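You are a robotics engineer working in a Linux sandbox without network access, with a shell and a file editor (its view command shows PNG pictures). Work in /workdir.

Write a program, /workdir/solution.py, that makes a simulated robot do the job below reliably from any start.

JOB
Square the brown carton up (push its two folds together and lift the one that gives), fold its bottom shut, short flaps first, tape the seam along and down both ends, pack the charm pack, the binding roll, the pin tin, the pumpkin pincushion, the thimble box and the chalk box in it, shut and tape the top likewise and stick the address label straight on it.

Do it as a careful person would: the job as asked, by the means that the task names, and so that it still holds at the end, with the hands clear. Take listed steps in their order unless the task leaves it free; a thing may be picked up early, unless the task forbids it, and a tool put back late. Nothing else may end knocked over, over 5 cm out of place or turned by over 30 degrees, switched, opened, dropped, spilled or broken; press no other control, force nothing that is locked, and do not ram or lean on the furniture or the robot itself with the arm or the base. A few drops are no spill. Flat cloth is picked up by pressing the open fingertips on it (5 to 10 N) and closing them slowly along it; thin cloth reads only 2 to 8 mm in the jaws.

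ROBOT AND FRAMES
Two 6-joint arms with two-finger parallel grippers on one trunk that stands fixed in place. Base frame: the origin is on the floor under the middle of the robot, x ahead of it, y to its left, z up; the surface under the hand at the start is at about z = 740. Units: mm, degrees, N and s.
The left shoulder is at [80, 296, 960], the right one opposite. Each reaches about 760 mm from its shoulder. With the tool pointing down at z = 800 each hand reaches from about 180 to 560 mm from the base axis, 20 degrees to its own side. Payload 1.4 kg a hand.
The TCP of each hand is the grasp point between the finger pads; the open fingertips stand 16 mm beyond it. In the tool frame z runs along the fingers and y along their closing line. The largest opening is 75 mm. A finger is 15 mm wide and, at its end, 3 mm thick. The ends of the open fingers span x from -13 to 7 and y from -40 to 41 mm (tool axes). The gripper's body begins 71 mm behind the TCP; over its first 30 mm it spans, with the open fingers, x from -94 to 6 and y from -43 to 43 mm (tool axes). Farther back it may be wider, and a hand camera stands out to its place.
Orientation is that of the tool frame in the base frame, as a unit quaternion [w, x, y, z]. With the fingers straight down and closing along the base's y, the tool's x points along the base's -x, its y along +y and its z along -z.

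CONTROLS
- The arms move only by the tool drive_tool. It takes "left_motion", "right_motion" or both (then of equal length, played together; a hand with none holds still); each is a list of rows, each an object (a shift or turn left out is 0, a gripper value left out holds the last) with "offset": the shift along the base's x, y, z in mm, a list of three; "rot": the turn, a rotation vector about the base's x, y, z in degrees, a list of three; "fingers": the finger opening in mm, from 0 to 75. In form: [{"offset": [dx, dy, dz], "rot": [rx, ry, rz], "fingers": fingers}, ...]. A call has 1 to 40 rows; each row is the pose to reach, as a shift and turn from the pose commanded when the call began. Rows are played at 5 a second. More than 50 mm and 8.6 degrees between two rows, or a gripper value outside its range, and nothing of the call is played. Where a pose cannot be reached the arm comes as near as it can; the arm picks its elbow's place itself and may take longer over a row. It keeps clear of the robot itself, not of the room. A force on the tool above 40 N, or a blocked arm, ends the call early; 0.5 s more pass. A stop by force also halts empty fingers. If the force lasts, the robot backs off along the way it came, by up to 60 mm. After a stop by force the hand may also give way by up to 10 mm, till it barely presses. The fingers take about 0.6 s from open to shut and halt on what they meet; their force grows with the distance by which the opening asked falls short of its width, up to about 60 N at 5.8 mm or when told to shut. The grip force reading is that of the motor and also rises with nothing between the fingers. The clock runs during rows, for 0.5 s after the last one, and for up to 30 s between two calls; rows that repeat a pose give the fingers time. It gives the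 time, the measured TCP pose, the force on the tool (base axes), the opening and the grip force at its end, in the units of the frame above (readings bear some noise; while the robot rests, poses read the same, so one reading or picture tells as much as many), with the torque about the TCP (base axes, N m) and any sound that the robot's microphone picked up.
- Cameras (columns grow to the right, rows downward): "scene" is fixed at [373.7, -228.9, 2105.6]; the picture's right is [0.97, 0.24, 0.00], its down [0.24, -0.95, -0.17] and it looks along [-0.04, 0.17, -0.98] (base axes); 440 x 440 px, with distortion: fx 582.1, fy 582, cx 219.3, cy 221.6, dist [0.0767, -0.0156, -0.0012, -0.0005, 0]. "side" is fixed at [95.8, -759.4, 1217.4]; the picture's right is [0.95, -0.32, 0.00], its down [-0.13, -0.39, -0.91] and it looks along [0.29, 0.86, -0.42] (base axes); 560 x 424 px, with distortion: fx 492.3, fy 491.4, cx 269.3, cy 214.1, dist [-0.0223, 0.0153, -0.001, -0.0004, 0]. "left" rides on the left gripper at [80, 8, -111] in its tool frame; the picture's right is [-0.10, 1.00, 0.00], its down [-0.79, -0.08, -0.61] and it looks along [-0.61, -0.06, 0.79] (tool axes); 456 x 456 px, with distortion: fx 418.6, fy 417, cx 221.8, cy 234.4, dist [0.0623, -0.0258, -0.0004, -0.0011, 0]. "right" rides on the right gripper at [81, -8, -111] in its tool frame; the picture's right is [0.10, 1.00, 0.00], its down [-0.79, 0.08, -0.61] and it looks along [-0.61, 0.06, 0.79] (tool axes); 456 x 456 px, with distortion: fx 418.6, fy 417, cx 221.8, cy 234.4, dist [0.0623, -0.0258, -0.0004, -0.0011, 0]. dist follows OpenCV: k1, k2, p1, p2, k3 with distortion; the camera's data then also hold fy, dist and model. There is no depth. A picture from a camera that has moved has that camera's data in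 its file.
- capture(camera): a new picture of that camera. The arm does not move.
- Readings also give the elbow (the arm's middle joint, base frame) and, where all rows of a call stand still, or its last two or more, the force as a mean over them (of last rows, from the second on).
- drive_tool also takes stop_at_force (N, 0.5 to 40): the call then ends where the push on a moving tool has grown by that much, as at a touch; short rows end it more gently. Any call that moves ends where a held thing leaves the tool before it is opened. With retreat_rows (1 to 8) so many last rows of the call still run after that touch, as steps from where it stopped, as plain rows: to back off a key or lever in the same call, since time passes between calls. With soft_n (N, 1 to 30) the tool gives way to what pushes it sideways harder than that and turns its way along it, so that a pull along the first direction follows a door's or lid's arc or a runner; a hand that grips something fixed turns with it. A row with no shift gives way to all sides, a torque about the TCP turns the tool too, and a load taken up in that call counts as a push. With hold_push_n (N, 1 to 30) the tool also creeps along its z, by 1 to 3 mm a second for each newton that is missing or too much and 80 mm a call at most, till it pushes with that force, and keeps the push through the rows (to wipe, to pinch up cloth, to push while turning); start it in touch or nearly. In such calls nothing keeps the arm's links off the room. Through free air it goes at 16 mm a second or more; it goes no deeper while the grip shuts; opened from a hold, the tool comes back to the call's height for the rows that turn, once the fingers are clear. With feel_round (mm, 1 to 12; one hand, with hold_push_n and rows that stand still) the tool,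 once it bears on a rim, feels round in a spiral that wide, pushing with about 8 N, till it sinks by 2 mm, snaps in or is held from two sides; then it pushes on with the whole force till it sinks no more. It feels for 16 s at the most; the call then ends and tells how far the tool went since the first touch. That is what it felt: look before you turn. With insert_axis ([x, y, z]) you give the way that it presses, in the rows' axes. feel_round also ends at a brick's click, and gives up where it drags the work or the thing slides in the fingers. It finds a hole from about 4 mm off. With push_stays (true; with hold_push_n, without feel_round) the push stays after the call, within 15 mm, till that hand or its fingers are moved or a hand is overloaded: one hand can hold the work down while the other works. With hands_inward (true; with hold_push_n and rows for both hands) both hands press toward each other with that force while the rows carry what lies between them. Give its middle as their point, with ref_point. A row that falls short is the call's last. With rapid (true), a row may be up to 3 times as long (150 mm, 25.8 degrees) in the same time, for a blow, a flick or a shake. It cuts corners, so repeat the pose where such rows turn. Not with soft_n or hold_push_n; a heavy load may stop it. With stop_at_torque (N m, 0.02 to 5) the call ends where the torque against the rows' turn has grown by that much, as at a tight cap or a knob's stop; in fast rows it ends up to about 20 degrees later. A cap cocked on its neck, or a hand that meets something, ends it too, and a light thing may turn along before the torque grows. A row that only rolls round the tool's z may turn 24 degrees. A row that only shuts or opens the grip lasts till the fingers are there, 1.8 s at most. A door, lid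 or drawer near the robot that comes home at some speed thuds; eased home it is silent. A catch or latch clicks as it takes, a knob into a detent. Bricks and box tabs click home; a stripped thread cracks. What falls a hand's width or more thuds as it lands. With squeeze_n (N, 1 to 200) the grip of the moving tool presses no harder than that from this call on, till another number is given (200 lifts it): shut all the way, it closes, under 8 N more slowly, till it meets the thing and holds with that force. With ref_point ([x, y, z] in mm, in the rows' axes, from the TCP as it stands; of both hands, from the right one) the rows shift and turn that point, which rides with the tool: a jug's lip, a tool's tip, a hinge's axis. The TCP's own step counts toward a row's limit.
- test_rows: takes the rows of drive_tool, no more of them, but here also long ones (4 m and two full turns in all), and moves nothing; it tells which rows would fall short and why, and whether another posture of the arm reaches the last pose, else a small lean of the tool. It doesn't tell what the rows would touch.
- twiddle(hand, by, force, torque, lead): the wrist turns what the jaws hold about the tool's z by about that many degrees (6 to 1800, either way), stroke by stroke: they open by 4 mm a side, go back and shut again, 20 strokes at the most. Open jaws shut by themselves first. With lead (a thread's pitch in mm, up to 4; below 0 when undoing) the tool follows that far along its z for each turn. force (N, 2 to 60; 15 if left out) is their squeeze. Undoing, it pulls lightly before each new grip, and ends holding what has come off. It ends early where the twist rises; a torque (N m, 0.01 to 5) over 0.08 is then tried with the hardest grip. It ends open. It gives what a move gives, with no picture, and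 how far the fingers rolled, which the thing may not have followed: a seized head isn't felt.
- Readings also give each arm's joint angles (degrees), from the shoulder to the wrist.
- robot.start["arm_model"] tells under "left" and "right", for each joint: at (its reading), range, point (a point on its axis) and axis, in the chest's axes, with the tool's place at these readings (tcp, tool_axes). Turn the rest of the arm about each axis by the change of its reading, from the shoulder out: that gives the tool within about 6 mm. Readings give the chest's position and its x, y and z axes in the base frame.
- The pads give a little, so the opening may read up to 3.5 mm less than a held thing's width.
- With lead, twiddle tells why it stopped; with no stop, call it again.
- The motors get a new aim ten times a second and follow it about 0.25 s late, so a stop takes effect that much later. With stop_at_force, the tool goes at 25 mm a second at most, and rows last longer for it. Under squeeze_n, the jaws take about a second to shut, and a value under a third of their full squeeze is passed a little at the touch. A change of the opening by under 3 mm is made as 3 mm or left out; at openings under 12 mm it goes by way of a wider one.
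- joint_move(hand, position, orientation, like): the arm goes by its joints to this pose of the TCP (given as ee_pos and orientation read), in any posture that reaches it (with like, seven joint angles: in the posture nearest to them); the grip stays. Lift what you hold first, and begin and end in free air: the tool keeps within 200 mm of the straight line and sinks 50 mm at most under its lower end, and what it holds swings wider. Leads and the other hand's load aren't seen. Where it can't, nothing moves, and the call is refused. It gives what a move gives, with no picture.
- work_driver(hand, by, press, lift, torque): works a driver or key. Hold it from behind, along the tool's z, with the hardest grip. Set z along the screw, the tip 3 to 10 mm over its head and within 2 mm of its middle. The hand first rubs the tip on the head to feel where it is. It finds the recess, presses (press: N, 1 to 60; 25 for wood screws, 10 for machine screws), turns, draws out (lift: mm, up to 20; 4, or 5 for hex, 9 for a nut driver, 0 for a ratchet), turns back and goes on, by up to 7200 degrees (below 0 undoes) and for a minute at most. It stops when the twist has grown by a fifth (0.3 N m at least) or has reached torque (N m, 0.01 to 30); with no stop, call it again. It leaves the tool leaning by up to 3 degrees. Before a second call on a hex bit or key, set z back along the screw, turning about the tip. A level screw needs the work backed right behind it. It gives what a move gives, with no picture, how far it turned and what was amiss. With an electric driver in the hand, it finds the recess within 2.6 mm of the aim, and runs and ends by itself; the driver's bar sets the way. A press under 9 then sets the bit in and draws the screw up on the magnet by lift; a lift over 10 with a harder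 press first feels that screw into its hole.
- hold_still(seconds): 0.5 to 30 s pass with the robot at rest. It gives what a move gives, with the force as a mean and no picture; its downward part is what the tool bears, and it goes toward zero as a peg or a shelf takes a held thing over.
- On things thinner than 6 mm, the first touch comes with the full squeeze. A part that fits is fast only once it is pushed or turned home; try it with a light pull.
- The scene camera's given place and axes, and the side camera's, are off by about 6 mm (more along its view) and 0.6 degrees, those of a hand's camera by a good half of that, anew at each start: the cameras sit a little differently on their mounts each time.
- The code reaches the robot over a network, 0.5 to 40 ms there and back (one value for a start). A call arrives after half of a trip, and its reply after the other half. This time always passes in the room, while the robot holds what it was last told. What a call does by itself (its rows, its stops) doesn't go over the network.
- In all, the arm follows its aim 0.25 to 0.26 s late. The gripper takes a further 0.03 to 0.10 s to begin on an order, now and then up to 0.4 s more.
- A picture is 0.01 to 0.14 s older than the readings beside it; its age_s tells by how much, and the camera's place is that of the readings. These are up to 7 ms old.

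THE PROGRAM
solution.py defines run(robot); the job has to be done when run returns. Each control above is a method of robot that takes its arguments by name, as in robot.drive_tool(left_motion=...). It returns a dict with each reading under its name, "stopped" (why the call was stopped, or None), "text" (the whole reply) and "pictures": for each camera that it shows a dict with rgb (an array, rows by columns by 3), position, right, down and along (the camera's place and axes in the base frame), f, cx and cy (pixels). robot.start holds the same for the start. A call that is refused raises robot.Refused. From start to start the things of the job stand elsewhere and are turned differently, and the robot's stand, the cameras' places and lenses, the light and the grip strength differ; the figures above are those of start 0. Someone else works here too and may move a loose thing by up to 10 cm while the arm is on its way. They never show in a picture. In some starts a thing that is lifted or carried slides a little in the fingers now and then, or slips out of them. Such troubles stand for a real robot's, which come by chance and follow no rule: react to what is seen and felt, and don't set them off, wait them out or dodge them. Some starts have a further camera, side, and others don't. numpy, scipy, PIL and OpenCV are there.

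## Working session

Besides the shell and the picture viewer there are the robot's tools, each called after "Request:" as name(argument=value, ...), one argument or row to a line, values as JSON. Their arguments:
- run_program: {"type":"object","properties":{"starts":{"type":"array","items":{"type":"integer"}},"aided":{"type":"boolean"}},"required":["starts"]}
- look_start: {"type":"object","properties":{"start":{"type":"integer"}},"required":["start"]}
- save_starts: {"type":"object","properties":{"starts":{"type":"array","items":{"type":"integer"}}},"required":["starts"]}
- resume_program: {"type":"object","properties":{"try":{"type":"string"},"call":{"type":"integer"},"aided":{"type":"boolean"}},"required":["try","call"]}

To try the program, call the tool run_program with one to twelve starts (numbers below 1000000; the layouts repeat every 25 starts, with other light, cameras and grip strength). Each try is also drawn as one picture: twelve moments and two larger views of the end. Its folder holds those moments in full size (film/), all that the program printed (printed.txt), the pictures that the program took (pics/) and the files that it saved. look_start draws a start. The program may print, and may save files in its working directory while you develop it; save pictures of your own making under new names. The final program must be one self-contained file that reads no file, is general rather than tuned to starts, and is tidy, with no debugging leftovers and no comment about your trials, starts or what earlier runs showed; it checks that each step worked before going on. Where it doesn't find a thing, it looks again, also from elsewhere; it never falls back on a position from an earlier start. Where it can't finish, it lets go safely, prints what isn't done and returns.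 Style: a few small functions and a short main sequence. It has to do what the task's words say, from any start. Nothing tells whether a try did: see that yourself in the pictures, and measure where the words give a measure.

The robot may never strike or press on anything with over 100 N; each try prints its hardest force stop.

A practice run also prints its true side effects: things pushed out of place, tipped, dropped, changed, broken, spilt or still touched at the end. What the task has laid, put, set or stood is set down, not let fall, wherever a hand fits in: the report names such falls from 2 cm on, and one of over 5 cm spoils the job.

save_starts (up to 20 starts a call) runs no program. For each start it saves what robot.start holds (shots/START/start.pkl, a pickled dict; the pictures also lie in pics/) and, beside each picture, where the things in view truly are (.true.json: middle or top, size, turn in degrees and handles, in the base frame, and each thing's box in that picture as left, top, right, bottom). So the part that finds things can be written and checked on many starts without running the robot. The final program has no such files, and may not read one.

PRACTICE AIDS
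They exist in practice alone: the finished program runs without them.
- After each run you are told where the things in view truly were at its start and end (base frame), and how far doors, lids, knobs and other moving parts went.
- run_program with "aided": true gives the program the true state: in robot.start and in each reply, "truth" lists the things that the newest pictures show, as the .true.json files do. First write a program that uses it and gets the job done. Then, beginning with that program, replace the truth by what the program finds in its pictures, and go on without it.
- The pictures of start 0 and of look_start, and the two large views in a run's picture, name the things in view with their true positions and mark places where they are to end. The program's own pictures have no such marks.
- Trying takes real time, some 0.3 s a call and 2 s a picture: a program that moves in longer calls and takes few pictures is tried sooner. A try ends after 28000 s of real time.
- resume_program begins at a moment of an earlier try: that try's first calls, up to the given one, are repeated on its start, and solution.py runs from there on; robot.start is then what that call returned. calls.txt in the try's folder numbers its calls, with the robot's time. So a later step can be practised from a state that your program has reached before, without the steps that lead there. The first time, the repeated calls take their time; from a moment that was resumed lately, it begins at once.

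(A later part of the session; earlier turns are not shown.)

Request:
run_program(
  starts=[168,180,181,182,183,184,185,186,187,188,189,190],
  aided=true,
)

```text
start 168: the program ran to its end; ended at 1921 s after 893 calls; force stops 0; side effects: none; picture: runs/103_start168/film.png
truly, at the start (base frame, mm): brown carton middle [317.0, -196.0, 742.0], turned -86.0 degrees; charm pack middle [260.0, -40.0, 752.0], turned -27.0 degrees; brown carton inside top [272.0, -199.0, 813.0], turned -86.0 degrees; binding roll middle [306.0, 85.0, 759.0], turned 108.0 degrees; pin tin middle [343.0, -21.0, 750.0], turned -87.0 degrees; pumpkin pincushion middle [374.0, 173.0, 756.0], turned 48.0 degrees; thimble box middle [416.0, -17.0, 756.0], turned -31.0 degrees; chalk box middle [537.0, -34.0, 750.0], turned 61.0 degrees; address label middle [592.0, 107.0, 815.0], turned -105.0 degrees; brown carton back wall middle [326.0, -336.0, 751.0], turned to 178.0 degrees (shut 90.0, open 0.0); brown carton back top flap middle [412.0, -330.0, 751.0], turned to 0.0 degrees (shut 90.0, open 0.0); brown carton right wall middle [328.0, -366.0, 744.0], turned to 2.0 degrees (shut 90.0, open 0.0); brown carton back bottom flap middle [240.0, -342.0, 751.0], turned to 0.0 degrees (shut 90.0, open 0.0); brown carton right top flap middle [410.0, -361.0, 744.0], turned to -0.0 degrees (shut 90.0, open 0.0); brown carton right bottom flap middle [245.0, -371.0, 744.0], turned to -0.0 degrees (shut 90.0, open 0.0); brown carton left wall middle [315.0, -166.0, 748.0], turned to 2.0 degrees (shut 90.0, open 0.0)
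truly, at the end (base frame, mm): brown carton middle [494.0, -144.0, 792.0], turned -51.0 degrees; address label middle [387.0, -185.0, 845.0], turned -142.0 degrees; red tape gun middle [444.0, -564.0, 769.0], turned 13.0 degrees; brown carton back wall middle [384.0, -236.0, 792.0], turned to 90.6 degrees (shut 90.0, open 0.0); brown carton back top flap middle [411.0, -214.0, 843.0], turned to 90.2 degrees (shut 90.0, open 0.0); swift arm middle [418.0, -693.0, 748.0], turned 0.0 degrees; brown carton right top flap middle [481.0, -242.0, 839.0], turned to 89.9 degrees (shut 90.0, open 0.0); brown carton right wall middle [503.0, -269.0, 792.0], turned to 89.4 degrees (shut 90.0, open 0.0); swift arm middle [418.0, -755.0, 748.0], turned 0.0 degrees; brown carton left top flap middle [398.0, -139.0, 839.0], turned to 89.9 degrees (shut 90.0, open 0.0); brown carton front top flap middle [467.0, -167.0, 843.0], turned to 90.2 degrees (shut 90.0, open 0.0); brown carton left wall middle [375.0, -111.0, 792.0], turned to 89.4 degrees (shut 90.0, open 0.0)
truly, parts that move: brown carton back wall turns from 90 (shut) to 0 (open) degrees: 178 at the start, 45 to 178 on the way, 90.6 at the end; brown carton back top flap turns from 90 (shut) to 0 (open) degrees: 0 at the start, -0.7 to 90.4 on the way, 90.2 at the end; brown carton right wall turns from 90 (shut) to 0 (open) degrees: 2 at the start, 2 to 135 on the way, 89.4 at the end; brown carton back bottom flap turns from 90 (shut) to 0 (open) degrees: 0 at the start, -4.7 to 90.3 on the way, 90 at the end; brown carton right top flap turns from 90 (shut) to 0 (open) degrees: -0 at the start, -0.2 to 124.7 on the way, 89.9 at the end; brown carton right bottom flap turns from 90 (shut) to 0 (open) degrees: -0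 at the start, -0 to 134.3 on the way, 89.7 at the end; brown carton left wall turns from 90 (shut) to 0 (open) degrees: 2 at the start, 2 to 102.8 on the way, 89.4 at the end; brown carton left top flap turns from 90 (shut) to 0 (open) degrees: 0 at the start, -0.1 to 119.2 on the way, 89.9 at the end
Trouble: an arm was stopped
The job is done.

start 180: the program ran to its end; ended at 1812 s after 888 calls; force stops 0; side effects: none; picture: runs/103_start180/film.png
truly, at the start (base frame, mm): brown carton middle [379.0, -240.0, 742.0], turned -77.0 degrees; charm pack middle [324.0, -37.0, 752.0], turned -86.0 degrees; brown carton inside top [335.0, -250.0, 813.0], turned -77.0 degrees; binding roll middle [285.0, 65.0, 759.0], turned -121.0 degrees; pin tin middle [513.0, 6.0, 750.0], turned -171.0 degrees; pumpkin pincushion middle [375.0, 96.0, 756.0], turned 55.0 degrees; thimble box middle [551.0, -145.0, 756.0], turned 68.0 degrees; chalk box middle [418.0, 3.0, 750.0], turned 126.0 degrees; address label middle [631.0, 7.0, 815.0], turned -78.0 degrees; brown carton left bottom flap middle [291.0, -229.0, 748.0], turned to 0.0 degrees (shut 90.0, open 0.0); brown carton front bottom flap middle [294.0, -259.0, 742.0], turned to 0.0 degrees (shut 90.0, open 0.0); brown carton left wall middle [372.0, -210.0, 748.0], turned to 2.0 degrees (shut 90.0, open 0.0); brown carton back bottom flap middle [326.0, -396.0, 751.0], turned to 0.0 degrees (shut 90.0, open 0.0); brown carton back wall middle [410.0, -376.0, 751.0], turned to 178.0 degrees (shut 90.0, open 0.0); brown carton right bottom flap middle [337.0, -424.0, 744.0], turned to -0.0 degrees (shut 90.0, open 0.0); brown carton left top flap middle [452.0, -192.0, 748.0], turned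 to 0.0 degrees (shut 90.0, open 0.0)
truly, at the end (base frame, mm): brown carton middle [490.0, -156.0, 792.0], turned -53.0 degrees; address label middle [381.0, -192.0, 845.0], turned -145.0 degrees; red tape gun middle [412.0, -575.0, 769.0], turned 4.0 degrees; brown carton back wall middle [376.0, -244.0, 792.0], turned to 90.1 degrees (shut 90.0, open 0.0); brown carton back top flap middle [404.0, -222.0, 843.0], turned to 90.2 degrees (shut 90.0, open 0.0); brown carton right top flap middle [473.0, -253.0, 839.0], turned to 89.9 degrees (shut 90.0, open 0.0); brown carton right wall middle [495.0, -281.0, 792.0], turned to 89.9 degrees (shut 90.0, open 0.0); brown carton left top flap middle [393.0, -148.0, 839.0], turned to 89.9 degrees (shut 90.0, open 0.0); swift arm middle [418.0, -743.0, 748.0], turned 0.0 degrees; brown carton front top flap middle [462.0, -178.0, 843.0], turned to 90.2 degrees (shut 90.0, open 0.0); brown carton left wall middle [371.0, -119.0, 792.0], turned to 89.9 degrees (shut 90.0, open 0.0); swift arm middle [418.0, -805.0, 748.0], turned 0.0 degrees
truly, parts that move: brown carton left bottom flap turns from 90 (shut) to 0 (open) degrees: 0 at the start, -0.7 to 127.8 on the way, 89.8 at the end; brown carton front bottom flap turns from 90 (shut) to 0 (open) degrees: 0 at the start, -0.4 to 90.4 on the way, 90 at the end; brown carton left wall turns from 90 (shut) to 0 (open) degrees: 2 at the start, 2 to 101.2 on the way, 89.9 at the end; brown carton back bottom flap turns from 90 (shut) to 0 (open) degrees: 0 at the start, -4.2 to 90.3 on the way, 90 at the end; brown carton back wall turns from 90 (shut) to 0 (open) degrees: 178 at the start, 45 to 178 on the way, 90.1 at the end; brown carton right bottom flap turns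 from 90 (shut) to 0 (open) degrees: -0 at the start, -0 to 130.7 on the way, 89.7 at the end; brown carton left top flap turns from 90 (shut) to 0 (open) degrees: 0 at the start, -0.9 to 123.3 on the way, 89.9 at the end; brown carton right wall turns from 90 (shut) to 0 (open) degrees: 2 at the start, 2 to 135 on the way, 89.9 at the end
The job is done.

start 181: the program ran to its end; ended at 2161 s after 1029 calls; force stops 0; side effects: none; picture: runs/103_start181/film.png
truly, at the start (base frame, mm): brown carton middle [452.0, -112.0, 742.0], turned -84.0 degrees; charm pack middle [372.0, 71.0, 752.0], turned 87.0 degrees; brown carton inside top [408.0, -116.0, 813.0], turned -84.0 degrees; binding roll middle [577.0, 110.0, 759.0], turned -38.0 degrees; pin tin middle [438.0, 187.0, 750.0], turned -7.0 degrees; pumpkin pincushion middle [687.0, -70.0, 756.0], turned -36.0 degrees; thimble box middle [458.0, 62.0, 756.0], turned -11.0 degrees; chalk box middle [566.0, 203.0, 750.0], turned -44.0 degrees; address label middle [720.0, 181.0, 815.0], turned -89.0 degrees; brown carton left bottom flap middle [367.0, -91.0, 748.0], turned to 0.0 degrees (shut 90.0, open 0.0); brown carton front bottom flap middle [367.0, -121.0, 742.0], turned to 0.0 degrees (shut 90.0, open 0.0); brown carton left wall middle [449.0, -82.0, 748.0], turned to 2.0 degrees (shut 90.0, open 0.0); brown carton back bottom flap middle [382.0, -260.0, 751.0], turned to 0.0 degrees (shut 90.0, open 0.0); brown carton right bottom flap middle [389.0, -290.0, 744.0], turned to -0.0 degrees (shut 90.0, open 0.0); brown carton back wall middle [468.0, -251.0, 751.0], turned to 178.0 degrees (shut 90.0, open 0.0); brown carton left top flap middle [531.0, -72.0, 748.0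], turned to 0.0 degrees (shut 90.0, open 0.0)
truly, at the end (base frame, mm): brown carton middle [491.0, -155.0, 792.0], turned -54.0 degrees; address label middle [384.0, -187.0, 845.0], turned -142.0 degrees; brown carton back wall middle [375.0, -240.0, 792.0], turned to 90.2 degrees (shut 90.0, open 0.0); brown carton back top flap middle [404.0, -219.0, 843.0], turned to 90.3 degrees (shut 90.0, open 0.0); brown carton right top flap middle [472.0, -251.0, 839.0], turned to 89.9 degrees (shut 90.0, open 0.0); brown carton right wall middle [493.0, -280.0, 792.0], turned to 89.8 degrees (shut 90.0, open 0.0); swift arm middle [518.0, -593.0, 748.0], turned 0.0 degrees; brown carton back bottom flap middle [404.0, -219.0, 742.0], turned to 90.0 degrees (shut 90.0, open 0.0); brown carton left top flap middle [394.0, -144.0, 839.0], turned to 89.9 degrees (shut 90.0, open 0.0); brown carton front top flap middle [462.0, -176.0, 843.0], turned to 90.2 degrees (shut 90.0, open 0.0); swift arm middle [518.0, -655.0, 748.0], turned 0.0 degrees; red tape gun middle [559.0, -435.0, 769.0], turned 28.0 degrees; brown carton left wall middle [373.0, -115.0, 792.0], turned to 89.8 degrees (shut 90.0, open 0.0); upper swift foot middle [518.0, -720.0, 750.0], turned 0.0 degrees
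truly, parts that move: brown carton left bottom flap turns from 90 (shut) to 0 (open) degrees: 0 at the start, -0.4 to 128.8 on the way, 89.8 at the end; brown carton front bottom flap turns from 90 (shut) to 0 (open) degrees: 0 at the start, -1.5 to 90.3 on the way, 90 at the end; brown carton left wall turns from 90 (shut) to 0 (open) degrees: 2 at the start, 2 to 102.5 on the way, 89.8 at the end; brown carton back bottom flap turns from 90 (shut) to 0 (open) degrees: 0 at the start, -0.4 to 90.3 on the way, 90 at the end; brown carton right bottom flap turns from 90 (shut) to 0 (open) degrees: -0 at the start, -0 to 136.1 on the way, 89.7 at the end; brown carton back wall turns from 90 (shut) to 0 (open) degrees: 178 at the start, 45 to 178 on the way, 90.2 at the end; brown carton left top flap turns from 90 (shut) to 0 (open) degrees: 0 at the start, -1 to 126.4 on the way, 89.9 at the end; brown carton right wall turns from 90 (shut) to 0 (open) degrees: 2 at the start, 2 to 135 on the way, 89.8 at the end
Trouble: an arm was stopped
Trouble: an arm was stopped
The job is done.

start 182: the program ran to its end; ended at 1205 s after 536 calls; force stops 0; side effects: none; picture: runs/103_start182/film.png
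truly, at the start (base frame, mm): brown carton middle [327.0, -8.0, 742.0], turned -81.0 degrees; charm pack middle [208.0, 138.0, 752.0], turned 78.0 degrees; brown carton inside top [283.0, -15.0, 813.0], turned -81.0 degrees; binding roll middle [206.0, 237.0, 759.0], turned -145.0 degrees; pin tin middle [335.0, 238.0, 750.0], turned -161.0 degrees; pumpkin pincushion middle [417.0, 162.0, 756.0], turned 161.0 degrees; thimble box middle [280.0, 159.0, 756.0], turned 103.0 degrees; chalk box middle [426.0, 305.0, 750.0], turned -17.0 degrees; address label middle [564.0, 233.0, 815.0], turned -117.0 degrees; brown carton left bottom flap middle [240.0, 9.0, 748.0], turned to 0.0 degrees (shut 90.0, open 0.0); brown carton left wall middle [322.0, 22.0, 748.0], turned to 2.0 degrees (shut 90.0, open 0.0); brown carton front bottom flap middle [241.0, -22.0, 742.0], turned to 0.0 degrees (shut 90.0, open 0.0); brown carton left top flap middle [403.0, 35.0, 748.0], turned to 0.0 degrees (shut 90.0, open 0.0); brown carton back bottom flap middle [264.0, -160.0, 751.0], turned to 0.0 degrees (shut 90.0, open 0.0); brown carton front top flap middle [412.0, 6.0, 742.0], turned to 0.0 degrees (shut 90.0, open 0.0); brown carton back wall middle [349.0, -146.0, 751.0], turned to 178.0 degrees (shut 90.0, open 0.0)
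truly, at the end (base frame, mm): brown carton middle [485.0, -108.0, 792.0], turned -54.0 degrees; charm pack middle [208.0, 138.0, 752.0], turned 78.0 degrees; brown carton inside top [427.0, -150.0, 748.0], turned -54.0 degrees; binding roll middle [206.0, 237.0, 759.0], turned -145.0 degrees; pin tin middle [335.0, 238.0, 750.0], turned -161.0 degrees; pumpkin pincushion middle [417.0, 162.0, 756.0], turned 161.0 degrees; thimble box middle [280.0, 159.0, 756.0], turned 103.0 degrees; chalk box middle [426.0, 305.0, 750.0], turned -17.0 degrees; address label middle [564.0, 233.0, 815.0], turned -117.0 degrees; swift arm middle [368.0, -543.0, 748.0], turned 0.0 degrees; swift arm middle [368.0, -605.0, 748.0], turned 0.0 degrees; red tape gun middle [374.0, -365.0, 769.0], turned 15.0 degrees; upper swift foot middle [368.0, -670.0, 750.0], turned 0.0 degrees; brown carton back top flap middle [370.0, -193.0, 879.0], turned to 1.2 degrees (shut 90.0, open 0.0); brown carton back wall middle [370.0, -194.0, 792.0], turned to 90.6 degrees (shut 90.0, open 0.0); brown carton right top flap middle [488.0, -233.0, 875.0], turned to 0.1 degrees (shut 90.0, open 0.0)
truly, parts that move: brown carton left bottom flap turns from 90 (shut) to 0 (open) degrees: 0 at the start, -0.1 to 136.6 on the way, 89.9 at the end; brown carton left wall turns from 90 (shut) to 0 (open) degrees: 2 at the start, 2 to 101.3 on the way, 89.4 at the end; brown carton front bottom flap turns from 90 (shut) to 0 (open) degrees: 0 at the start, -1.5 to 90.4 on the way, 90.2 at the end; brown carton left top flap turns from 90 (shut) to 0 (open) degrees: 0 at the start, 0 to 1.1 on the way, 1 at the end; brown carton back bottom flap turns from 90 (shut) to 0 (open) degrees: 0 at the start,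 -2.4 to 90.3 on the way, 90.3 at the end; brown carton front top flap turns from 90 (shut) to 0 (open) degrees: 0 at the start, -2.2 to 2.7 on the way, 1.5 at the end; brown carton back wall turns from 90 (shut) to 0 (open) degrees: 178 at the start, 45 to 178 on the way, 90.6 at the end; brown carton back top flap turns from 90 (shut) to 0 (open) degrees: 0 at the start, -0.1 to 1.3 on the way, 1.2 at the end
Trouble: the left hand has no room to slide the carton
Trouble: there is no room to move the charm pack
Trouble: there is no room to move the charm pack
Trouble: there is no room to move the charm pack
Not done: pack the charm pack; pack the binding roll; pack the pin tin; pack the pumpkin pincushion; pack the thimble box; pack the chalk box; fold the top shut; tape the top; stick the label on

start 183: the program ran to its end; ended at 2011 s after 937 calls; force stops 0; side effects: none; picture: runs/103_start183/film.png
truly, at the start (base frame, mm): brown carton middle [488.0, -111.0, 742.0], turned -79.0 degrees; charm pack middle [390.0, 57.0, 752.0], turned -170.0 degrees; brown carton inside top [444.0, -119.0, 813.0], turned -79.0 degrees; binding roll middle [592.0, 200.0, 759.0], turned 78.0 degrees; pin tin middle [421.0, 238.0, 750.0], turned -12.0 degrees; pumpkin pincushion middle [501.0, 230.0, 756.0], turned -84.0 degrees; thimble box middle [585.0, 126.0, 756.0], turned -6.0 degrees; chalk box middle [489.0, 64.0, 750.0], turned 40.0 degrees; address label middle [702.0, 149.0, 815.0], turned -62.0 degrees; brown carton left bottom flap middle [401.0, -96.0, 748.0], turned to 0.0 degrees (shut 90.0, open 0.0); brown carton front bottom flap middle [403.0, -127.0, 742.0], turned to 0.0 degrees (shut 90.0, open 0.0); brown carton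 left wall middle [482.0, -81.0, 748.0], turned to 2.0 degrees (shut 90.0, open 0.0); brown carton back bottom flap middle [429.0, -264.0, 751.0], turned to 0.0 degrees (shut 90.0, open 0.0); brown carton right bottom flap middle [438.0, -293.0, 744.0], turned to -0.0 degrees (shut 90.0, open 0.0); brown carton back wall middle [514.0, -248.0, 751.0], turned to 178.0 degrees (shut 90.0, open 0.0); brown carton left top flap middle [563.0, -66.0, 748.0], turned to 0.0 degrees (shut 90.0, open 0.0)
truly, at the end (base frame, mm): brown carton middle [503.0, -145.0, 792.0], turned -52.0 degrees; address label middle [392.0, -184.0, 845.0], turned -145.0 degrees; brown carton back wall middle [389.0, -233.0, 792.0], turned to 90.2 degrees (shut 90.0, open 0.0); brown carton back top flap middle [417.0, -211.0, 843.0], turned to 90.3 degrees (shut 90.0, open 0.0); brown carton right top flap middle [486.0, -242.0, 839.0], turned to 89.9 degrees (shut 90.0, open 0.0); swift arm middle [518.0, -593.0, 748.0], turned 0.0 degrees; brown carton right wall middle [508.0, -270.0, 792.0], turned to 89.8 degrees (shut 90.0, open 0.0); red tape gun middle [545.0, -453.0, 769.0], turned -4.0 degrees; swift arm middle [518.0, -655.0, 748.0], turned 0.0 degrees; brown carton back bottom flap middle [417.0, -211.0, 742.0], turned to 90.0 degrees (shut 90.0, open 0.0); brown carton left top flap middle [405.0, -137.0, 839.0], turned to 89.9 degrees (shut 90.0, open 0.0); brown carton front top flap middle [474.0, -167.0, 843.0], turned to 90.2 degrees (shut 90.0, open 0.0); upper swift foot middle [518.0, -720.0, 750.0], turned 0.0 degrees
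truly, parts that move: brown carton left bottom flap turns from 90 (shut) to 0 (open) degrees: 0 at the start, -0.1 to 137.4 on the way, 89.8 at the end; brown carton front bottom flap turns from 90 (shut) to 0 (open) degrees: 0 at the start, -2.5 to 90.4 on the way, 90 at the end; brown carton left wall turns from 90 (shut) to 0 (open) degrees: 2 at the start, 2 to 104.3 on the way, 89.8 at the end; brown carton back bottom flap turns from 90 (shut) to 0 (open) degrees: 0 at the start, -1.4 to 90.3 on the way, 90 at the end; brown carton right bottom flap turns from 90 (shut) to 0 (open) degrees: -0 at the start, -0 to 132.9 on the way, 89.7 at the end; brown carton back wall turns from 90 (shut) to 0 (open) degrees: 178 at the start, 45 to 178 on the way, 90.2 at the end; brown carton left top flap turns from 90 (shut) to 0 (open) degrees: 0 at the start, -0.4 to 122.6 on the way, 89.9 at the end; brown carton right wall turns from 90 (shut) to 0 (open) degrees: 2 at the start, 2 to 135 on the way, 89.8 at the end
The job is done.

start 184: the program ran to its end; ended at 1869 s after 876 calls; force stops 0; side effects: none; picture: runs/103_start184/film.png
truly, at the start (base frame, mm): brown carton middle [380.0, -207.0, 742.0], turned -98.0 degrees; charm pack middle [395.0, 33.0, 752.0], turned 169.0 degrees; brown carton inside top [336.0, -200.0, 813.0], turned -98.0 degrees; binding roll middle [445.0, 117.0, 759.0], turned 85.0 degrees; pin tin middle [273.0, 80.0, 750.0], turned -178.0 degrees; pumpkin pincushion middle [523.0, -29.0, 756.0], turned 19.0 degrees; thimble box middle [392.0, -44.0, 756.0], turned 149.0 degrees; chalk box middle [279.0, 8.0, 750.0], turned 157.0 degrees; address label middle [596.0, 68.0, 815.0], turned -89.0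 degrees; brown carton left bottom flap middle [303.0, -165.0, 748.0], turned to 0.0 degrees (shut 90.0, open 0.0); brown carton front bottom flap middle [295.0, -194.0, 742.0], turned to 0.0 degrees (shut 90.0, open 0.0); brown carton left wall middle [385.0, -177.0, 748.0], turned to 2.0 degrees (shut 90.0, open 0.0); brown carton back bottom flap middle [274.0, -332.0, 751.0], turned to 0.0 degrees (shut 90.0, open 0.0); brown carton back wall middle [359.0, -345.0, 751.0], turned to 178.0 degrees (shut 90.0, open 0.0); brown carton left top flap middle [466.0, -189.0, 748.0], turned to 0.0 degrees (shut 90.0, open 0.0); brown carton front top flap middle [465.0, -219.0, 742.0], turned to 0.0 degrees (shut 90.0, open 0.0)
truly, at the end (base frame, mm): brown carton middle [498.0, -141.0, 792.0], turned -51.0 degrees; address label middle [389.0, -179.0, 845.0], turned -142.0 degrees; red tape gun middle [464.0, -556.0, 769.0], turned 1.0 degrees; brown carton back wall middle [387.0, -232.0, 792.0], turned to 90.1 degrees (shut 90.0, open 0.0); brown carton back top flap middle [414.0, -209.0, 843.0], turned to 90.2 degrees (shut 90.0, open 0.0); swift arm middle [418.0, -693.0, 748.0], turned 0.0 degrees; brown carton right top flap middle [484.0, -238.0, 839.0], turned to 89.9 degrees (shut 90.0, open 0.0); swift arm middle [418.0, -755.0, 748.0], turned 0.0 degrees; brown carton left top flap middle [400.0, -135.0, 839.0], turned to 89.9 degrees (shut 90.0, open 0.0); brown carton front top flap middle [470.0, -164.0, 843.0], turned to 90.2 degrees (shut 90.0, open 0.0); brown carton left wall middle [378.0, -107.0, 792.0], turned to 89.9 degrees (shut 90.0, open 0.0)
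truly, parts that move: brown carton left bottom flap turns from 90 (shut) to 0 (open) degrees: 0 at the start, -0.3 to 137.1 on the way, 89.7 at the end; brown carton front bottom flap turns from 90 (shut) to 0 (open) degrees: 0 at the start, -1.5 to 90.4 on the way, 90 at the end; brown carton left wall turns from 90 (shut) to 0 (open) degrees: 2 at the start, 2 to 105.1 on the way, 89.9 at the end; brown carton back bottom flap turns from 90 (shut) to 0 (open) degrees: 0 at the start, -1.4 to 90.3 on the way, 90 at the end; brown carton back wall turns from 90 (shut) to 0 (open) degrees: 178 at the start, 45 to 178 on the way, 90.1 at the end; brown carton left top flap turns from 90 (shut) to 0 (open) degrees: 0 at the start, -0.8 to 126.7 on the way, 89.9 at the end; brown carton front top flap turns from 90 (shut) to 0 (open) degrees: 0 at the start, -0.6 to 90.3 on the way, 90.2 at the end; brown carton back top flap turns from 90 (shut) to 0 (open) degrees: 0 at the start, -1.2 to 90.4 on the way, 90.2 at the end
The job is done.

start 185: the program ran to its end; ended at 2224 s after 1048 calls; force stops 0; side effects: none; picture: runs/103_start185/film.png
truly, at the start (base frame, mm): brown carton middle [431.0, -158.0, 742.0], turned -81.0 degrees; charm pack middle [310.0, 17.0, 752.0], turned -87.0 degrees; brown carton inside top [387.0, -164.0, 813.0], turned -81.0 degrees; binding roll middle [315.0, 166.0, 759.0], turned -21.0 degrees; pin tin middle [403.0, 29.0, 750.0], turned -150.0 degrees; pumpkin pincushion middle [408.0, 123.0, 756.0], turned -26.0 degrees; thimble box middle [603.0, -94.0, 756.0], turned 127.0 degrees; chalk box middle [529.0, 124.0, 750.0], turned 34.0 degrees; address label middle [622.0, 100.0, 815.0], turned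 -86.0 degrees; brown carton front bottom flap middle [345.0, -171.0, 742.0], turned to 0.0 degrees (shut 90.0, open 0.0); brown carton left bottom flap middle [345.0, -140.0, 748.0], turned to 0.0 degrees (shut 90.0, open 0.0); brown carton back bottom flap middle [366.0, -309.0, 751.0], turned to 0.0 degrees (shut 90.0, open 0.0); brown carton right bottom flap middle [375.0, -338.0, 744.0], turned to -0.0 degrees (shut 90.0, open 0.0); brown carton left wall middle [426.0, -128.0, 748.0], turned to 2.0 degrees (shut 90.0, open 0.0); brown carton back wall middle [452.0, -296.0, 751.0], turned to 178.0 degrees (shut 90.0, open 0.0); brown carton right wall middle [456.0, -326.0, 744.0], turned to 2.0 degrees (shut 90.0, open 0.0)
truly, at the end (base frame, mm): 
truly, parts that move: brown carton front bottom flap turns from 90 (shut) to 0 (open) degrees: 0 at the start, -2.3 to 90.4 on the way, 90 at the end; brown carton left bottom flap turns from 90 (shut) to 0 (open) degrees: 0 at the start, -0.5 to 135.4 on the way, 89.8 at the end; brown carton back bottom flap turns from 90 (shut) to 0 (open) degrees: 0 at the start, -0.3 to 90.3 on the way, 90 at the end; brown carton right bottom flap turns from 90 (shut) to 0 (open) degrees: -0 at the start, -0 to 129 on the way, 89.7 at the end; brown carton left wall turns from 90 (shut) to 0 (open) degrees: 2 at the start, 2 to 102.2 on the way, 89.8 at the end; brown carton back wall turns from 90 (shut) to 0 (open) degrees: 178 at the start, 45 to 178 on the way, 90.2 at the end; brown carton right wall turns from 90 (shut) to 0 (open) degrees: 2 at the start, 2 to 135 on the way, 89.8 at the end; brown carton left top flap turns from 90 (shut) to 0 (open) degrees: 0 at the start, -0.5 to 125.2 on the way, 89.9 at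 the end
Trouble: an arm was stopped
The job is done.

start 186: the program ran to its end; ended at 2006 s after 925 calls; force stops 0; side effects: none; picture: runs/103_start186/film.png
truly, at the start (base frame, mm): brown carton middle [317.0, -151.0, 742.0], turned -82.0 degrees; charm pack middle [253.0, 42.0, 752.0], turned 138.0 degrees; brown carton inside top [272.0, -157.0, 813.0], turned -82.0 degrees; binding roll middle [282.0, 132.0, 759.0], turned 158.0 degrees; pin tin middle [416.0, 95.0, 750.0], turned 91.0 degrees; pumpkin pincushion middle [429.0, 7.0, 756.0], turned 177.0 degrees; thimble box middle [516.0, -101.0, 756.0], turned -92.0 degrees; chalk box middle [419.0, 184.0, 750.0], turned 121.0 degrees; address label middle [509.0, 161.0, 815.0], turned -104.0 degrees; brown carton left wall middle [312.0, -121.0, 748.0], turned to 2.0 degrees (shut 90.0, open 0.0); brown carton left bottom flap middle [231.0, -133.0, 748.0], turned to 0.0 degrees (shut 90.0, open 0.0); brown carton front bottom flap middle [231.0, -163.0, 742.0], turned to 0.0 degrees (shut 90.0, open 0.0); brown carton left top flap middle [394.0, -109.0, 748.0], turned to 0.0 degrees (shut 90.0, open 0.0); brown carton front top flap middle [402.0, -138.0, 742.0], turned to 0.0 degrees (shut 90.0, open 0.0); brown carton back wall middle [337.0, -289.0, 751.0], turned to 178.0 degrees (shut 90.0, open 0.0); brown carton back bottom flap middle [251.0, -302.0, 751.0], turned to 0.0 degrees (shut 90.0, open 0.0)
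truly, at the end (base frame, mm): brown carton middle [502.0, -154.0, 792.0], turned -59.0 degrees; address label middle [391.0, -179.0, 845.0], turned -149.0 degrees; red tape gun middle [380.0, -483.0, 769.0], turned -1.0 degrees; swift arm middle [368.0, -643.0, 748.0], turned 0.0 degrees; brown carton back wall middle [379.0, -228.0, 792.0], turned to 90.2 degrees (shut 90.0, open 0.0); swift arm middle [368.0, -705.0, 748.0], turned 0.0 degrees; brown carton back top flap middle [410.0, -209.0, 843.0], turned to 90.2 degrees (shut 90.0, open 0.0); brown carton right top flap middle [474.0, -248.0, 839.0], turned to 89.9 degrees (shut 90.0, open 0.0); upper swift foot middle [368.0, -770.0, 750.0], turned 0.0 degrees; brown carton left top flap middle [407.0, -134.0, 839.0], turned to 89.9 degrees (shut 90.0, open 0.0); brown carton front top flap middle [471.0, -172.0, 843.0], turned to 90.2 degrees (shut 90.0, open 0.0)
truly, parts that move: brown carton left wall turns from 90 (shut) to 0 (open) degrees: 2 at the start, 2 to 102.5 on the way, 89.8 at the end; brown carton left bottom flap turns from 90 (shut) to 0 (open) degrees: 0 at the start, -0.8 to 130.1 on the way, 89.8 at the end; brown carton front bottom flap turns from 90 (shut) to 0 (open) degrees: 0 at the start, -1.6 to 90.4 on the way, 90 at the end; brown carton left top flap turns from 90 (shut) to 0 (open) degrees: 0 at the start, -1 to 126.3 on the way, 89.9 at the end; brown carton front top flap turns from 90 (shut) to 0 (open) degrees: 0 at the start, -0.9 to 90.3 on the way, 90.2 at the end; brown carton back wall turns from 90 (shut) to 0 (open) degrees: 178 at the start, 45 to 178 on the way, 90.2 at the end; brown carton back bottom flap turns from 90 (shut) to 0 (open) degrees: 0 at the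 start, -0.1 to 90.3 on the way, 90 at the end; brown carton back top flap turns from 90 (shut) to 0 (open) degrees: 0 at the start, -0.7 to 90.4 on the way, 90.2 at the end
The job is done.

start 187: the program ran to its end; ended at 1978 s after 890 calls; force stops 0; side effects: none; picture: runs/103_start187/film.png
truly, at the start (base frame, mm): brown carton middle [398.0, -175.0, 742.0], turned -90.0 degrees; charm pack middle [399.0, 91.0, 752.0], turned 10.0 degrees; brown carton inside top [353.0, -175.0, 813.0], turned -90.0 degrees; binding roll middle [494.0, 10.0, 759.0], turned -89.0 degrees; pin tin middle [244.0, 88.0, 750.0], turned 7.0 degrees; pumpkin pincushion middle [575.0, -48.0, 756.0], turned -1.0 degrees; thimble box middle [325.0, 159.0, 756.0], turned -60.0 degrees; chalk box middle [497.0, 112.0, 750.0], turned -170.0 degrees; address label middle [581.0, 55.0, 815.0], turned -90.0 degrees; brown carton left bottom flap middle [316.0, -145.0, 748.0], turned to 0.0 degrees (shut 90.0, open 0.0); brown carton front bottom flap middle [312.0, -175.0, 742.0], turned to 0.0 degrees (shut 90.0, open 0.0); brown carton left wall middle [398.0, -145.0, 748.0], turned to 2.0 degrees (shut 90.0, open 0.0); brown carton back bottom flap middle [312.0, -315.0, 751.0], turned to 0.0 degrees (shut 90.0, open 0.0); brown carton back wall middle [398.0, -315.0, 751.0], turned to 178.0 degrees (shut 90.0, open 0.0); brown carton right bottom flap middle [315.0, -345.0, 744.0], turned to -0.0 degrees (shut 90.0, open 0.0); brown carton left top flap middle [480.0, -145.0, 748.0], turned to 0.0 degrees (shut 90.0, open 0.0)
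truly, at the end (base frame, mm): brown carton middle [494.0, -157.0, 792.0], turned -54.0 degrees; address label middle [386.0, -187.0, 845.0], turned -145.0 degrees; red tape gun middle [433.0, -516.0, 769.0], turned 10.0 degrees; brown carton back wall middle [377.0, -241.0, 792.0], turned to 90.2 degrees (shut 90.0, open 0.0); brown carton back top flap middle [406.0, -220.0, 843.0], turned to 90.3 degrees (shut 90.0, open 0.0); brown carton right top flap middle [474.0, -252.0, 839.0], turned to 89.9 degrees (shut 90.0, open 0.0); swift arm middle [418.0, -693.0, 748.0], turned 0.0 degrees; brown carton right wall middle [495.0, -281.0, 792.0], turned to 89.8 degrees (shut 90.0, open 0.0); brown carton back bottom flap middle [406.0, -220.0, 742.0], turned to 90.0 degrees (shut 90.0, open 0.0); brown carton left top flap middle [397.0, -145.0, 839.0], turned to 89.9 degrees (shut 90.0, open 0.0); swift arm middle [418.0, -755.0, 748.0], turned 0.0 degrees; brown carton front top flap middle [465.0, -177.0, 843.0], turned to 90.2 degrees (shut 90.0, open 0.0); brown carton left wall middle [376.0, -116.0, 792.0], turned to 89.8 degrees (shut 90.0, open 0.0); upper swift foot middle [418.0, -820.0, 750.0], turned 0.0 degrees
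truly, parts that move: brown carton left bottom flap turns from 90 (shut) to 0 (open) degrees: 0 at the start, 0 to 134.5 on the way, 89.8 at the end; brown carton front bottom flap turns from 90 (shut) to 0 (open) degrees: 0 at the start, -0.7 to 90.4 on the way, 90 at the end; brown carton left wall turns from 90 (shut) to 0 (open) degrees: 2 at the start, 2 to 100.9 on the way, 89.8 at the end; brown carton back bottom flap turns from 90 (shut) to 0 (open) degrees: 0 at the start, -0.1 to 90.3 on the way, 90 at the end; brown carton back wall turns from 90 (shut) to 0 (open) degrees: 178 at the start, 45 to 178 on the way, 90.2 at the end; brown carton right bottom flap turns from 90 (shut) to 0 (open) degrees: -0 at the start, -0 to 135.5 on the way, 89.7 at the end; brown carton left top flap turns from 90 (shut) to 0 (open) degrees: 0 at the start, -0.7 to 124.8 on the way, 89.9 at the end; brown carton right wall turns from 90 (shut) to 0 (open) degrees: 2 at the start, 2 to 135 on the way, 89.8 at the end
The job is done.

start 188: the program ran to its end; ended at 2297 s after 1101 calls; force stops 0; side effects: none; picture: runs/103_start188/film.png
truly, at the start (base frame, mm): brown carton middle [373.0, -27.0, 742.0], turned -72.0 degrees; charm pack middle [331.0, 185.0, 752.0], turned -80.0 degrees; brown carton inside top [331.0, -41.0, 813.0], turned -72.0 degrees; binding roll middle [342.0, 300.0, 759.0], turned -116.0 degrees; pin tin middle [418.0, 162.0, 750.0], turned 145.0 degrees; pumpkin pincushion middle [673.0, 317.0, 756.0], turned -80.0 degrees; thimble box middle [528.0, 108.0, 756.0], turned -7.0 degrees; chalk box middle [534.0, 273.0, 750.0], turned -150.0 degrees; address label middle [631.0, 205.0, 815.0], turned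 -90.0 degrees; brown carton left bottom flap middle [286.0, -24.0, 748.0], turned to 0.0 degrees (shut 90.0, open 0.0); brown carton front bottom flap middle [291.0, -54.0, 742.0], turned to 0.0 degrees (shut 90.0, open 0.0); brown carton left wall middle [364.0, 2.0, 748.0], turned to 2.0 degrees (shut 90.0, open 0.0); brown carton back bottom flap middle [334.0, -187.0, 751.0], turned to 0.0 degrees (shut 90.0, open 0.0); brown carton back wall middle [416.0, -160.0, 751.0], turned to 178.0 degrees (shut 90.0, open 0.0); brown carton right bottom flap middle [347.0, -214.0, 744.0], turned to -0.0 degrees (shut 90.0, open 0.0); brown carton left top flap middle [442.0, 27.0, 748.0], turned to 0.0 degrees (shut 90.0, open 0.0)
truly, at the end (base frame, mm): brown carton middle [491.0, -123.0, 792.0], turned -55.0 degrees; address label middle [388.0, -163.0, 845.0], turned -142.0 degrees; swift arm middle [468.0, -543.0, 748.0], turned 0.0 degrees; swift arm middle [468.0, -605.0, 748.0], turned 0.0 degrees; red tape gun middle [473.0, -380.0, 769.0], turned 18.0 degrees; brown carton back wall middle [374.0, -207.0, 792.0], turned to 90.3 degrees (shut 90.0, open 0.0); brown carton back top flap middle [403.0, -186.0, 843.0], turned to 90.3 degrees (shut 90.0, open 0.0); upper swift foot middle [468.0, -670.0, 750.0], turned 0.0 degrees; brown carton right top flap middle [471.0, -219.0, 839.0], turned to 89.9 degrees (shut 90.0, open 0.0); brown carton right wall middle [492.0, -248.0, 792.0], turned to 89.7 degrees (shut 90.0, open 0.0); brown carton back bottom flap middle [403.0, -186.0, 742.0], turned to 90.0 degrees (shut 90.0, open 0.0); brown carton left top flap middle [394.0, -111.0, 839.0], turned to 89.9 degrees (shut 90.0, open 0.0); brown carton front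 top flap middle [462.0, -144.0, 843.0], turned to 90.2 degrees (shut 90.0, open 0.0)
truly, parts that move: brown carton left bottom flap turns from 90 (shut) to 0 (open) degrees: 0 at the start, -0.5 to 129 on the way, 89.7 at the end; brown carton front bottom flap turns from 90 (shut) to 0 (open) degrees: 0 at the start, -0.9 to 90.4 on the way, 90 at the end; brown carton left wall turns from 90 (shut) to 0 (open) degrees: 2 at the start, 2 to 105.1 on the way, 89.7 at the end; brown carton back bottom flap turns from 90 (shut) to 0 (open) degrees: 0 at the start, -0.6 to 90.3 on the way, 90 at the end; brown carton back wall turns from 90 (shut) to 0 (open) degrees: 178 at the start, 45 to 178 on the way, 90.3 at the end; brown carton right bottom flap turns from 90 (shut) to 0 (open) degrees: -0 at the start, -0 to 128.4 on the way, 89.7 at the end; brown carton left top flap turns from 90 (shut) to 0 (open) degrees: 0 at the start, -0.6 to 126.8 on the way, 89.9 at the end; brown carton right wall turns from 90 (shut) to 0 (open) degrees: 2 at the start, 2 to 135 on the way, 89.7 at the end
Trouble: an arm was stopped
Trouble: an arm was stopped
Trouble: the tape does not hold
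The job is done.

start 189: the program ran to its end; ended at 469 s after 197 calls; force stops 0; side effects: none; picture: runs/103_start189/film.png
truly, at the start (base frame, mm): brown carton middle [330.0, -141.0, 742.0], turned -72.0 degrees; charm pack middle [303.0, 19.0, 752.0], turned -86.0 degrees; brown carton inside top [288.0, -154.0, 813.0], turned -72.0 degrees; binding roll middle [305.0, 120.0, 759.0], turned 17.0 degrees; pin tin middle [422.0, 15.0, 750.0], turned 6.0 degrees; pumpkin pincushion middle [430.0, 195.0, 756.0], turned 174.0 degrees; thimble box middle [551.0, 173.0, 756.0], turned -132.0 degrees; chalk box middle [397.0, 101.0, 750.0], turned -145.0 degrees; address label middle [502.0, 63.0, 815.0], turned -84.0 degrees; brown carton left wall middle [321.0, -112.0, 748.0], turned to 2.0 degrees (shut 90.0, open 0.0); brown carton left bottom flap middle [242.0, -137.0, 748.0], turned to 0.0 degrees (shut 90.0, open 0.0); brown carton front bottom flap middle [248.0, -167.0, 742.0], turned to 0.0 degrees (shut 90.0, open 0.0); brown carton left top flap middle [399.0, -87.0, 748.0], turned to 0.0 degrees (shut 90.0, open 0.0); brown carton front top flap middle [412.0, -114.0, 742.0], turned to 0.0 degrees (shut 90.0, open 0.0); brown carton back wall middle [372.0, -274.0, 751.0], turned to 178.0 degrees (shut 90.0, open 0.0); brown carton back bottom flap middle [290.0, -300.0, 751.0], turned to 0.0 degrees (shut 90.0, open 0.0)
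truly, at the end (base frame, mm): brown carton middle [330.0, -141.0, 742.0], turned -72.0 degrees; charm pack middle [486.0, 205.0, 752.0], turned -90.0 degrees; brown carton inside top [288.0, -154.0, 813.0], turned -72.0 degrees; binding roll middle [627.0, 186.0, 759.0], turned 47.0 degrees; pin tin middle [630.0, -300.0, 750.0], turned 6.0 degrees; pumpkin pincushion middle [249.0, -442.0, 756.0], turned 54.0 degrees; thimble box middle [551.0, 173.0, 756.0], turned -132.0 degrees; chalk box middle [609.0, -108.0, 750.0], turned -120.0 degrees; address label middle [502.0, 63.0, 815.0], turned -84.0 degrees; brown carton right bottom flap middle [303.0, -328.0, 744.0], turned to -0.0 degrees (shut 90.0, open 0.0); brown carton back bottom flap middle [290.0, -300.0, 751.0], turned to 0.0 degrees (shut 90.0, open 0.0); red tape gun middle [431.0, -470.0, 769.0], turned 13.0 degrees; brown carton right wall middle [382.0, -303.0, 744.0], turned to 2.0 degrees (shut 90.0, open 0.0); brown carton back wall middle [372.0, -274.0, 751.0], turned to 178.0 degrees (shut 90.0, open 0.0); swift arm middle [418.0, -643.0, 748.0], turned 0.0 degrees; swift arm middle [418.0, -705.0, 748.0], turned 0.0 degrees
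truly, parts that move: brown carton left wall turns from 90 (shut) to 0 (open) degrees: 2 at the start, 2 to 2 on the way, 2 at the end; brown carton left bottom flap turns from 90 (shut) to 0 (open) degrees: 0 at the start, 0 to 0 on the way, 0 at the end; brown carton front bottom flap turns from 90 (shut) to 0 (open) degrees: 0 at the start, 0 to 0 on the way, 0 at the end; brown carton left top flap turns from 90 (shut) to 0 (open) degrees: 0 at the start, 0 to 0 on the way, 0 at the end; brown carton front top flap turns from 90 (shut) to 0 (open) degrees: 0 at the start, 0 to 0 on the way, 0 at the end; brown carton back wall turns from 90 (shut) to 0 (open) degrees: 178 at the start, 178 to 178 on the way, 178 at the end; brown carton back bottom flap turns from 90 (shut) to 0 (open) degrees: 0 at the start, 0 to 0 on the way, 0 at the end; brown carton right bottom flap turns from 90 (shut) to 0 (open) degrees: -0 at the start, -0 to -0 on the way, -0 at the end
Trouble: the right hand has no room to slide the carton
Trouble: the right hand has no room to slide the carton
Trouble: the right hand has no room to slide the carton
Not done: square the carton up; fold the bottom shut; tape the bottom; turn the carton over; pack the charm pack; pack the binding roll; pack the pin tin; pack the pumpkin pincushion; pack the thimble box; pack the chalk box; fold the top shut; tape the top; stick the label on

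start 190: the program ran to its end; ended at 2044 s after 955 calls; force stops 0; side effects: none; picture: runs/103_start190/film.png
truly, at the start (base frame, mm): brown carton middle [438.0, -274.0, 742.0], turned -90.0 degrees; charm pack middle [508.0, 63.0, 752.0], turned -141.0 degrees; brown carton inside top [394.0, -274.0, 813.0], turned -90.0 degrees; binding roll middle [283.0, 97.0, 759.0], turned 121.0 degrees; pin tin middle [386.0, 101.0, 750.0], turned 156.0 degrees; pumpkin pincushion middle [488.0, -57.0, 756.0], turned 151.0 degrees; thimble box middle [653.0, 87.0, 756.0], turned -171.0 degrees; chalk box middle [599.0, -201.0, 750.0], turned 46.0 degrees; address label middle [623.0, -19.0, 815.0], turned -87.0 degrees; brown carton left bottom flap middle [356.0, -243.0, 748.0], turned to 0.0 degrees (shut 90.0, open 0.0); brown carton front bottom flap middle [352.0, -273.0, 742.0], turned to 0.0 degrees (shut 90.0, open 0.0); brown carton left wall middle [439.0, -244.0, 748.0], turned to 2.0 degrees (shut 90.0, open 0.0); brown carton back bottom flap middle [351.0, -413.0, 751.0], turned to 0.0 degrees (shut 90.0, open 0.0); brown carton back wall middle [437.0, -414.0, 751.0], turned to 178.0 degrees (shut 90.0, open 0.0); brown carton right bottom flap middle [355.0, -444.0, 744.0], turned to -0.0 degrees (shut 90.0, open 0.0); brown carton left top flap middle [521.0, -245.0, 748.0], turned to 0.0 degrees (shut 90.0, open 0.0)
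truly, at the end (base frame, mm): brown carton middle [491.0, -134.0, 792.0], turned -58.0 degrees; pin tin middle [402.0, -191.0, 792.0], turned 129.0 degrees; chalk box middle [478.0, -216.0, 789.0], turned -56.0 degrees; address label middle [623.0, -19.0, 815.0], turned -87.0 degrees; brown carton back top flap middle [394.0, -196.0, 865.0], turned to 52.3 degrees (shut 90.0, open 0.0); brown carton left top flap middle [395.0, -116.0, 841.0], turned to 87.1 degrees (shut 90.0, open 0.0); brown carton left wall middle [376.0, -86.0, 792.0], turned to 89.7 degrees (shut 90.0, open 0.0); brown carton front top flap middle [467.0, -149.0, 865.0], turned to 52.2 degrees (shut 90.0, open 0.0); brown carton back wall middle [370.0, -211.0, 792.0], turned to 90.3 degrees (shut 90.0, open 0.0); brown carton right top flap middle [466.0, -228.0, 841.0], turned to 87.1 degrees (shut 90.0, open 0.0); brown carton right wall middle [485.0, -258.0, 792.0], turned to 89.7 degrees (shut 90.0, open 0.0); brown carton back bottom flap middle [400.0, -192.0, 742.0], turned to 90.0 degrees (shut 90.0, open 0.0); brown carton front bottom flap middle [461.0, -153.0, 742.0], turned to 90.0 degrees (shut 90.0, open 0.0); brown carton right bottom flap middle [466.0, -228.0, 745.0], turned to 89.7 degrees (shut 90.0, open 0.0); label feeder middle [661.0, -17.0, 777.0], turned -87.0 degrees
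truly, parts that move: brown carton left bottom flap turns from 90 (shut) to 0 (open) degrees: 0 at the start, -0.9 to 135.5 on the way, 89.8 at the end; brown carton front bottom flap turns from 90 (shut) to 0 (open) degrees: 0 at the start, -1 to 90.4 on the way, 90 at the end; brown carton left wall turns from 90 (shut) to 0 (open) degrees: 2 at the start, 2 to 101.6 on the way, 89.7 at the end; brown carton back bottom flap turns from 90 (shut) to 0 (open) degrees: 0 at the start, -0.1 to 90.3 on the way, 90 at the end; brown carton back wall turns from 90 (shut) to 0 (open) degrees: 178 at the start, 45 to 178 on the way, 90.3 at the end; brown carton right bottom flap turns from 90 (shut) to 0 (open) degrees: -0 at the start, -0 to 127.2 on the way, 89.7 at the end; brown carton left top flap turns from 90 (shut) to 0 (open) degrees: 0 at the start, -1.6 to 122.8 on the way, 87.1 at the end; brown carton right wall turns from 90 (shut) to 0 (open) degrees: 2 at the start, 2 to 135 on the way, 89.7 at the end
Trouble: the roller has left its way
Trouble: an arm was stopped
Trouble: an arm was stopped
Trouble: there is no room to turn the gun
Trouble: there is no room to turn the gun
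Trouble: there is no room to move the gun
Trouble: there is no room to move the gun
Trouble: there is no room to move the gun
Not done: tape the top; stick the label on; put the tape gun back
```

```bash
cd /workdir && ./sm
```

```text
== 103_start168/ 00:00 893 1921.4 s The job is done.
  321 tape  #331: an arm was stopped
== 103_start180/ 00:00 888 1812.1 s The job is done.
== 103_start181/ 00:00 1029 2161.2 s The job is done.
  457 pack charm #468: an arm was stopped
  659 pack chalk #686: an arm was stopped
== 103_start182/ 00:00 536 1204.7 s Not done: pack the charm pack; pack the 
  75 open_flat  : the left hand has no room to slide the carton
  463 pack charm #463: there is no room to move the charm pack
  479 pack charm #479: there is no room to move the charm pack
  495 pack charm #495: there is no room to move the charm pack
== 103_start183/ 00:00 937 2010.5 s The job is done.
== 103_start184/ 00:00 876 1869.3 s The job is done.
== 103_start185/ 00:00 1048 2223.6 s The job is done.
  368 tape  #401: an arm was stopped
== 103_start186/ 00:00 925 2005.7 s The job is done.
== 103_start187/ 00:00 890 1978.3 s The job is done.
== 103_start188/ 00:00 1101 2297.0 s The job is done.
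  305 tape  #316: an arm was stopped
  650 pack chalk #676: an arm was stopped
  820 tape  #910: the tape does not hold
== 103_start189/ 00:00 197 468.8 s Not done: square the carton up; fold the
  72 open_flat  #146: the right hand has no room to slide the carton
  167 open_flat  #146: the right hand has no room to slide the carton
  182 open_flat  #146: the right hand has no room to slide the carton
== 103_start190/ 00:00 955 2044.5 s Not done: tape the top; stick the label 
  285 tape  #345: the roller has left its way
  627 pack chalk #660: an arm was stopped
  808 tape  #841: an arm was stopped
  859 tape  #859: there is no room to turn the gun
  879 tape  #879: there is no room to turn the gun
  895 tidy_up  #895: there is no room to move the gun
  915 tidy_up  #915: there is no room to move the gun
  935 tidy_up  #935: there is no room to move the gun
```

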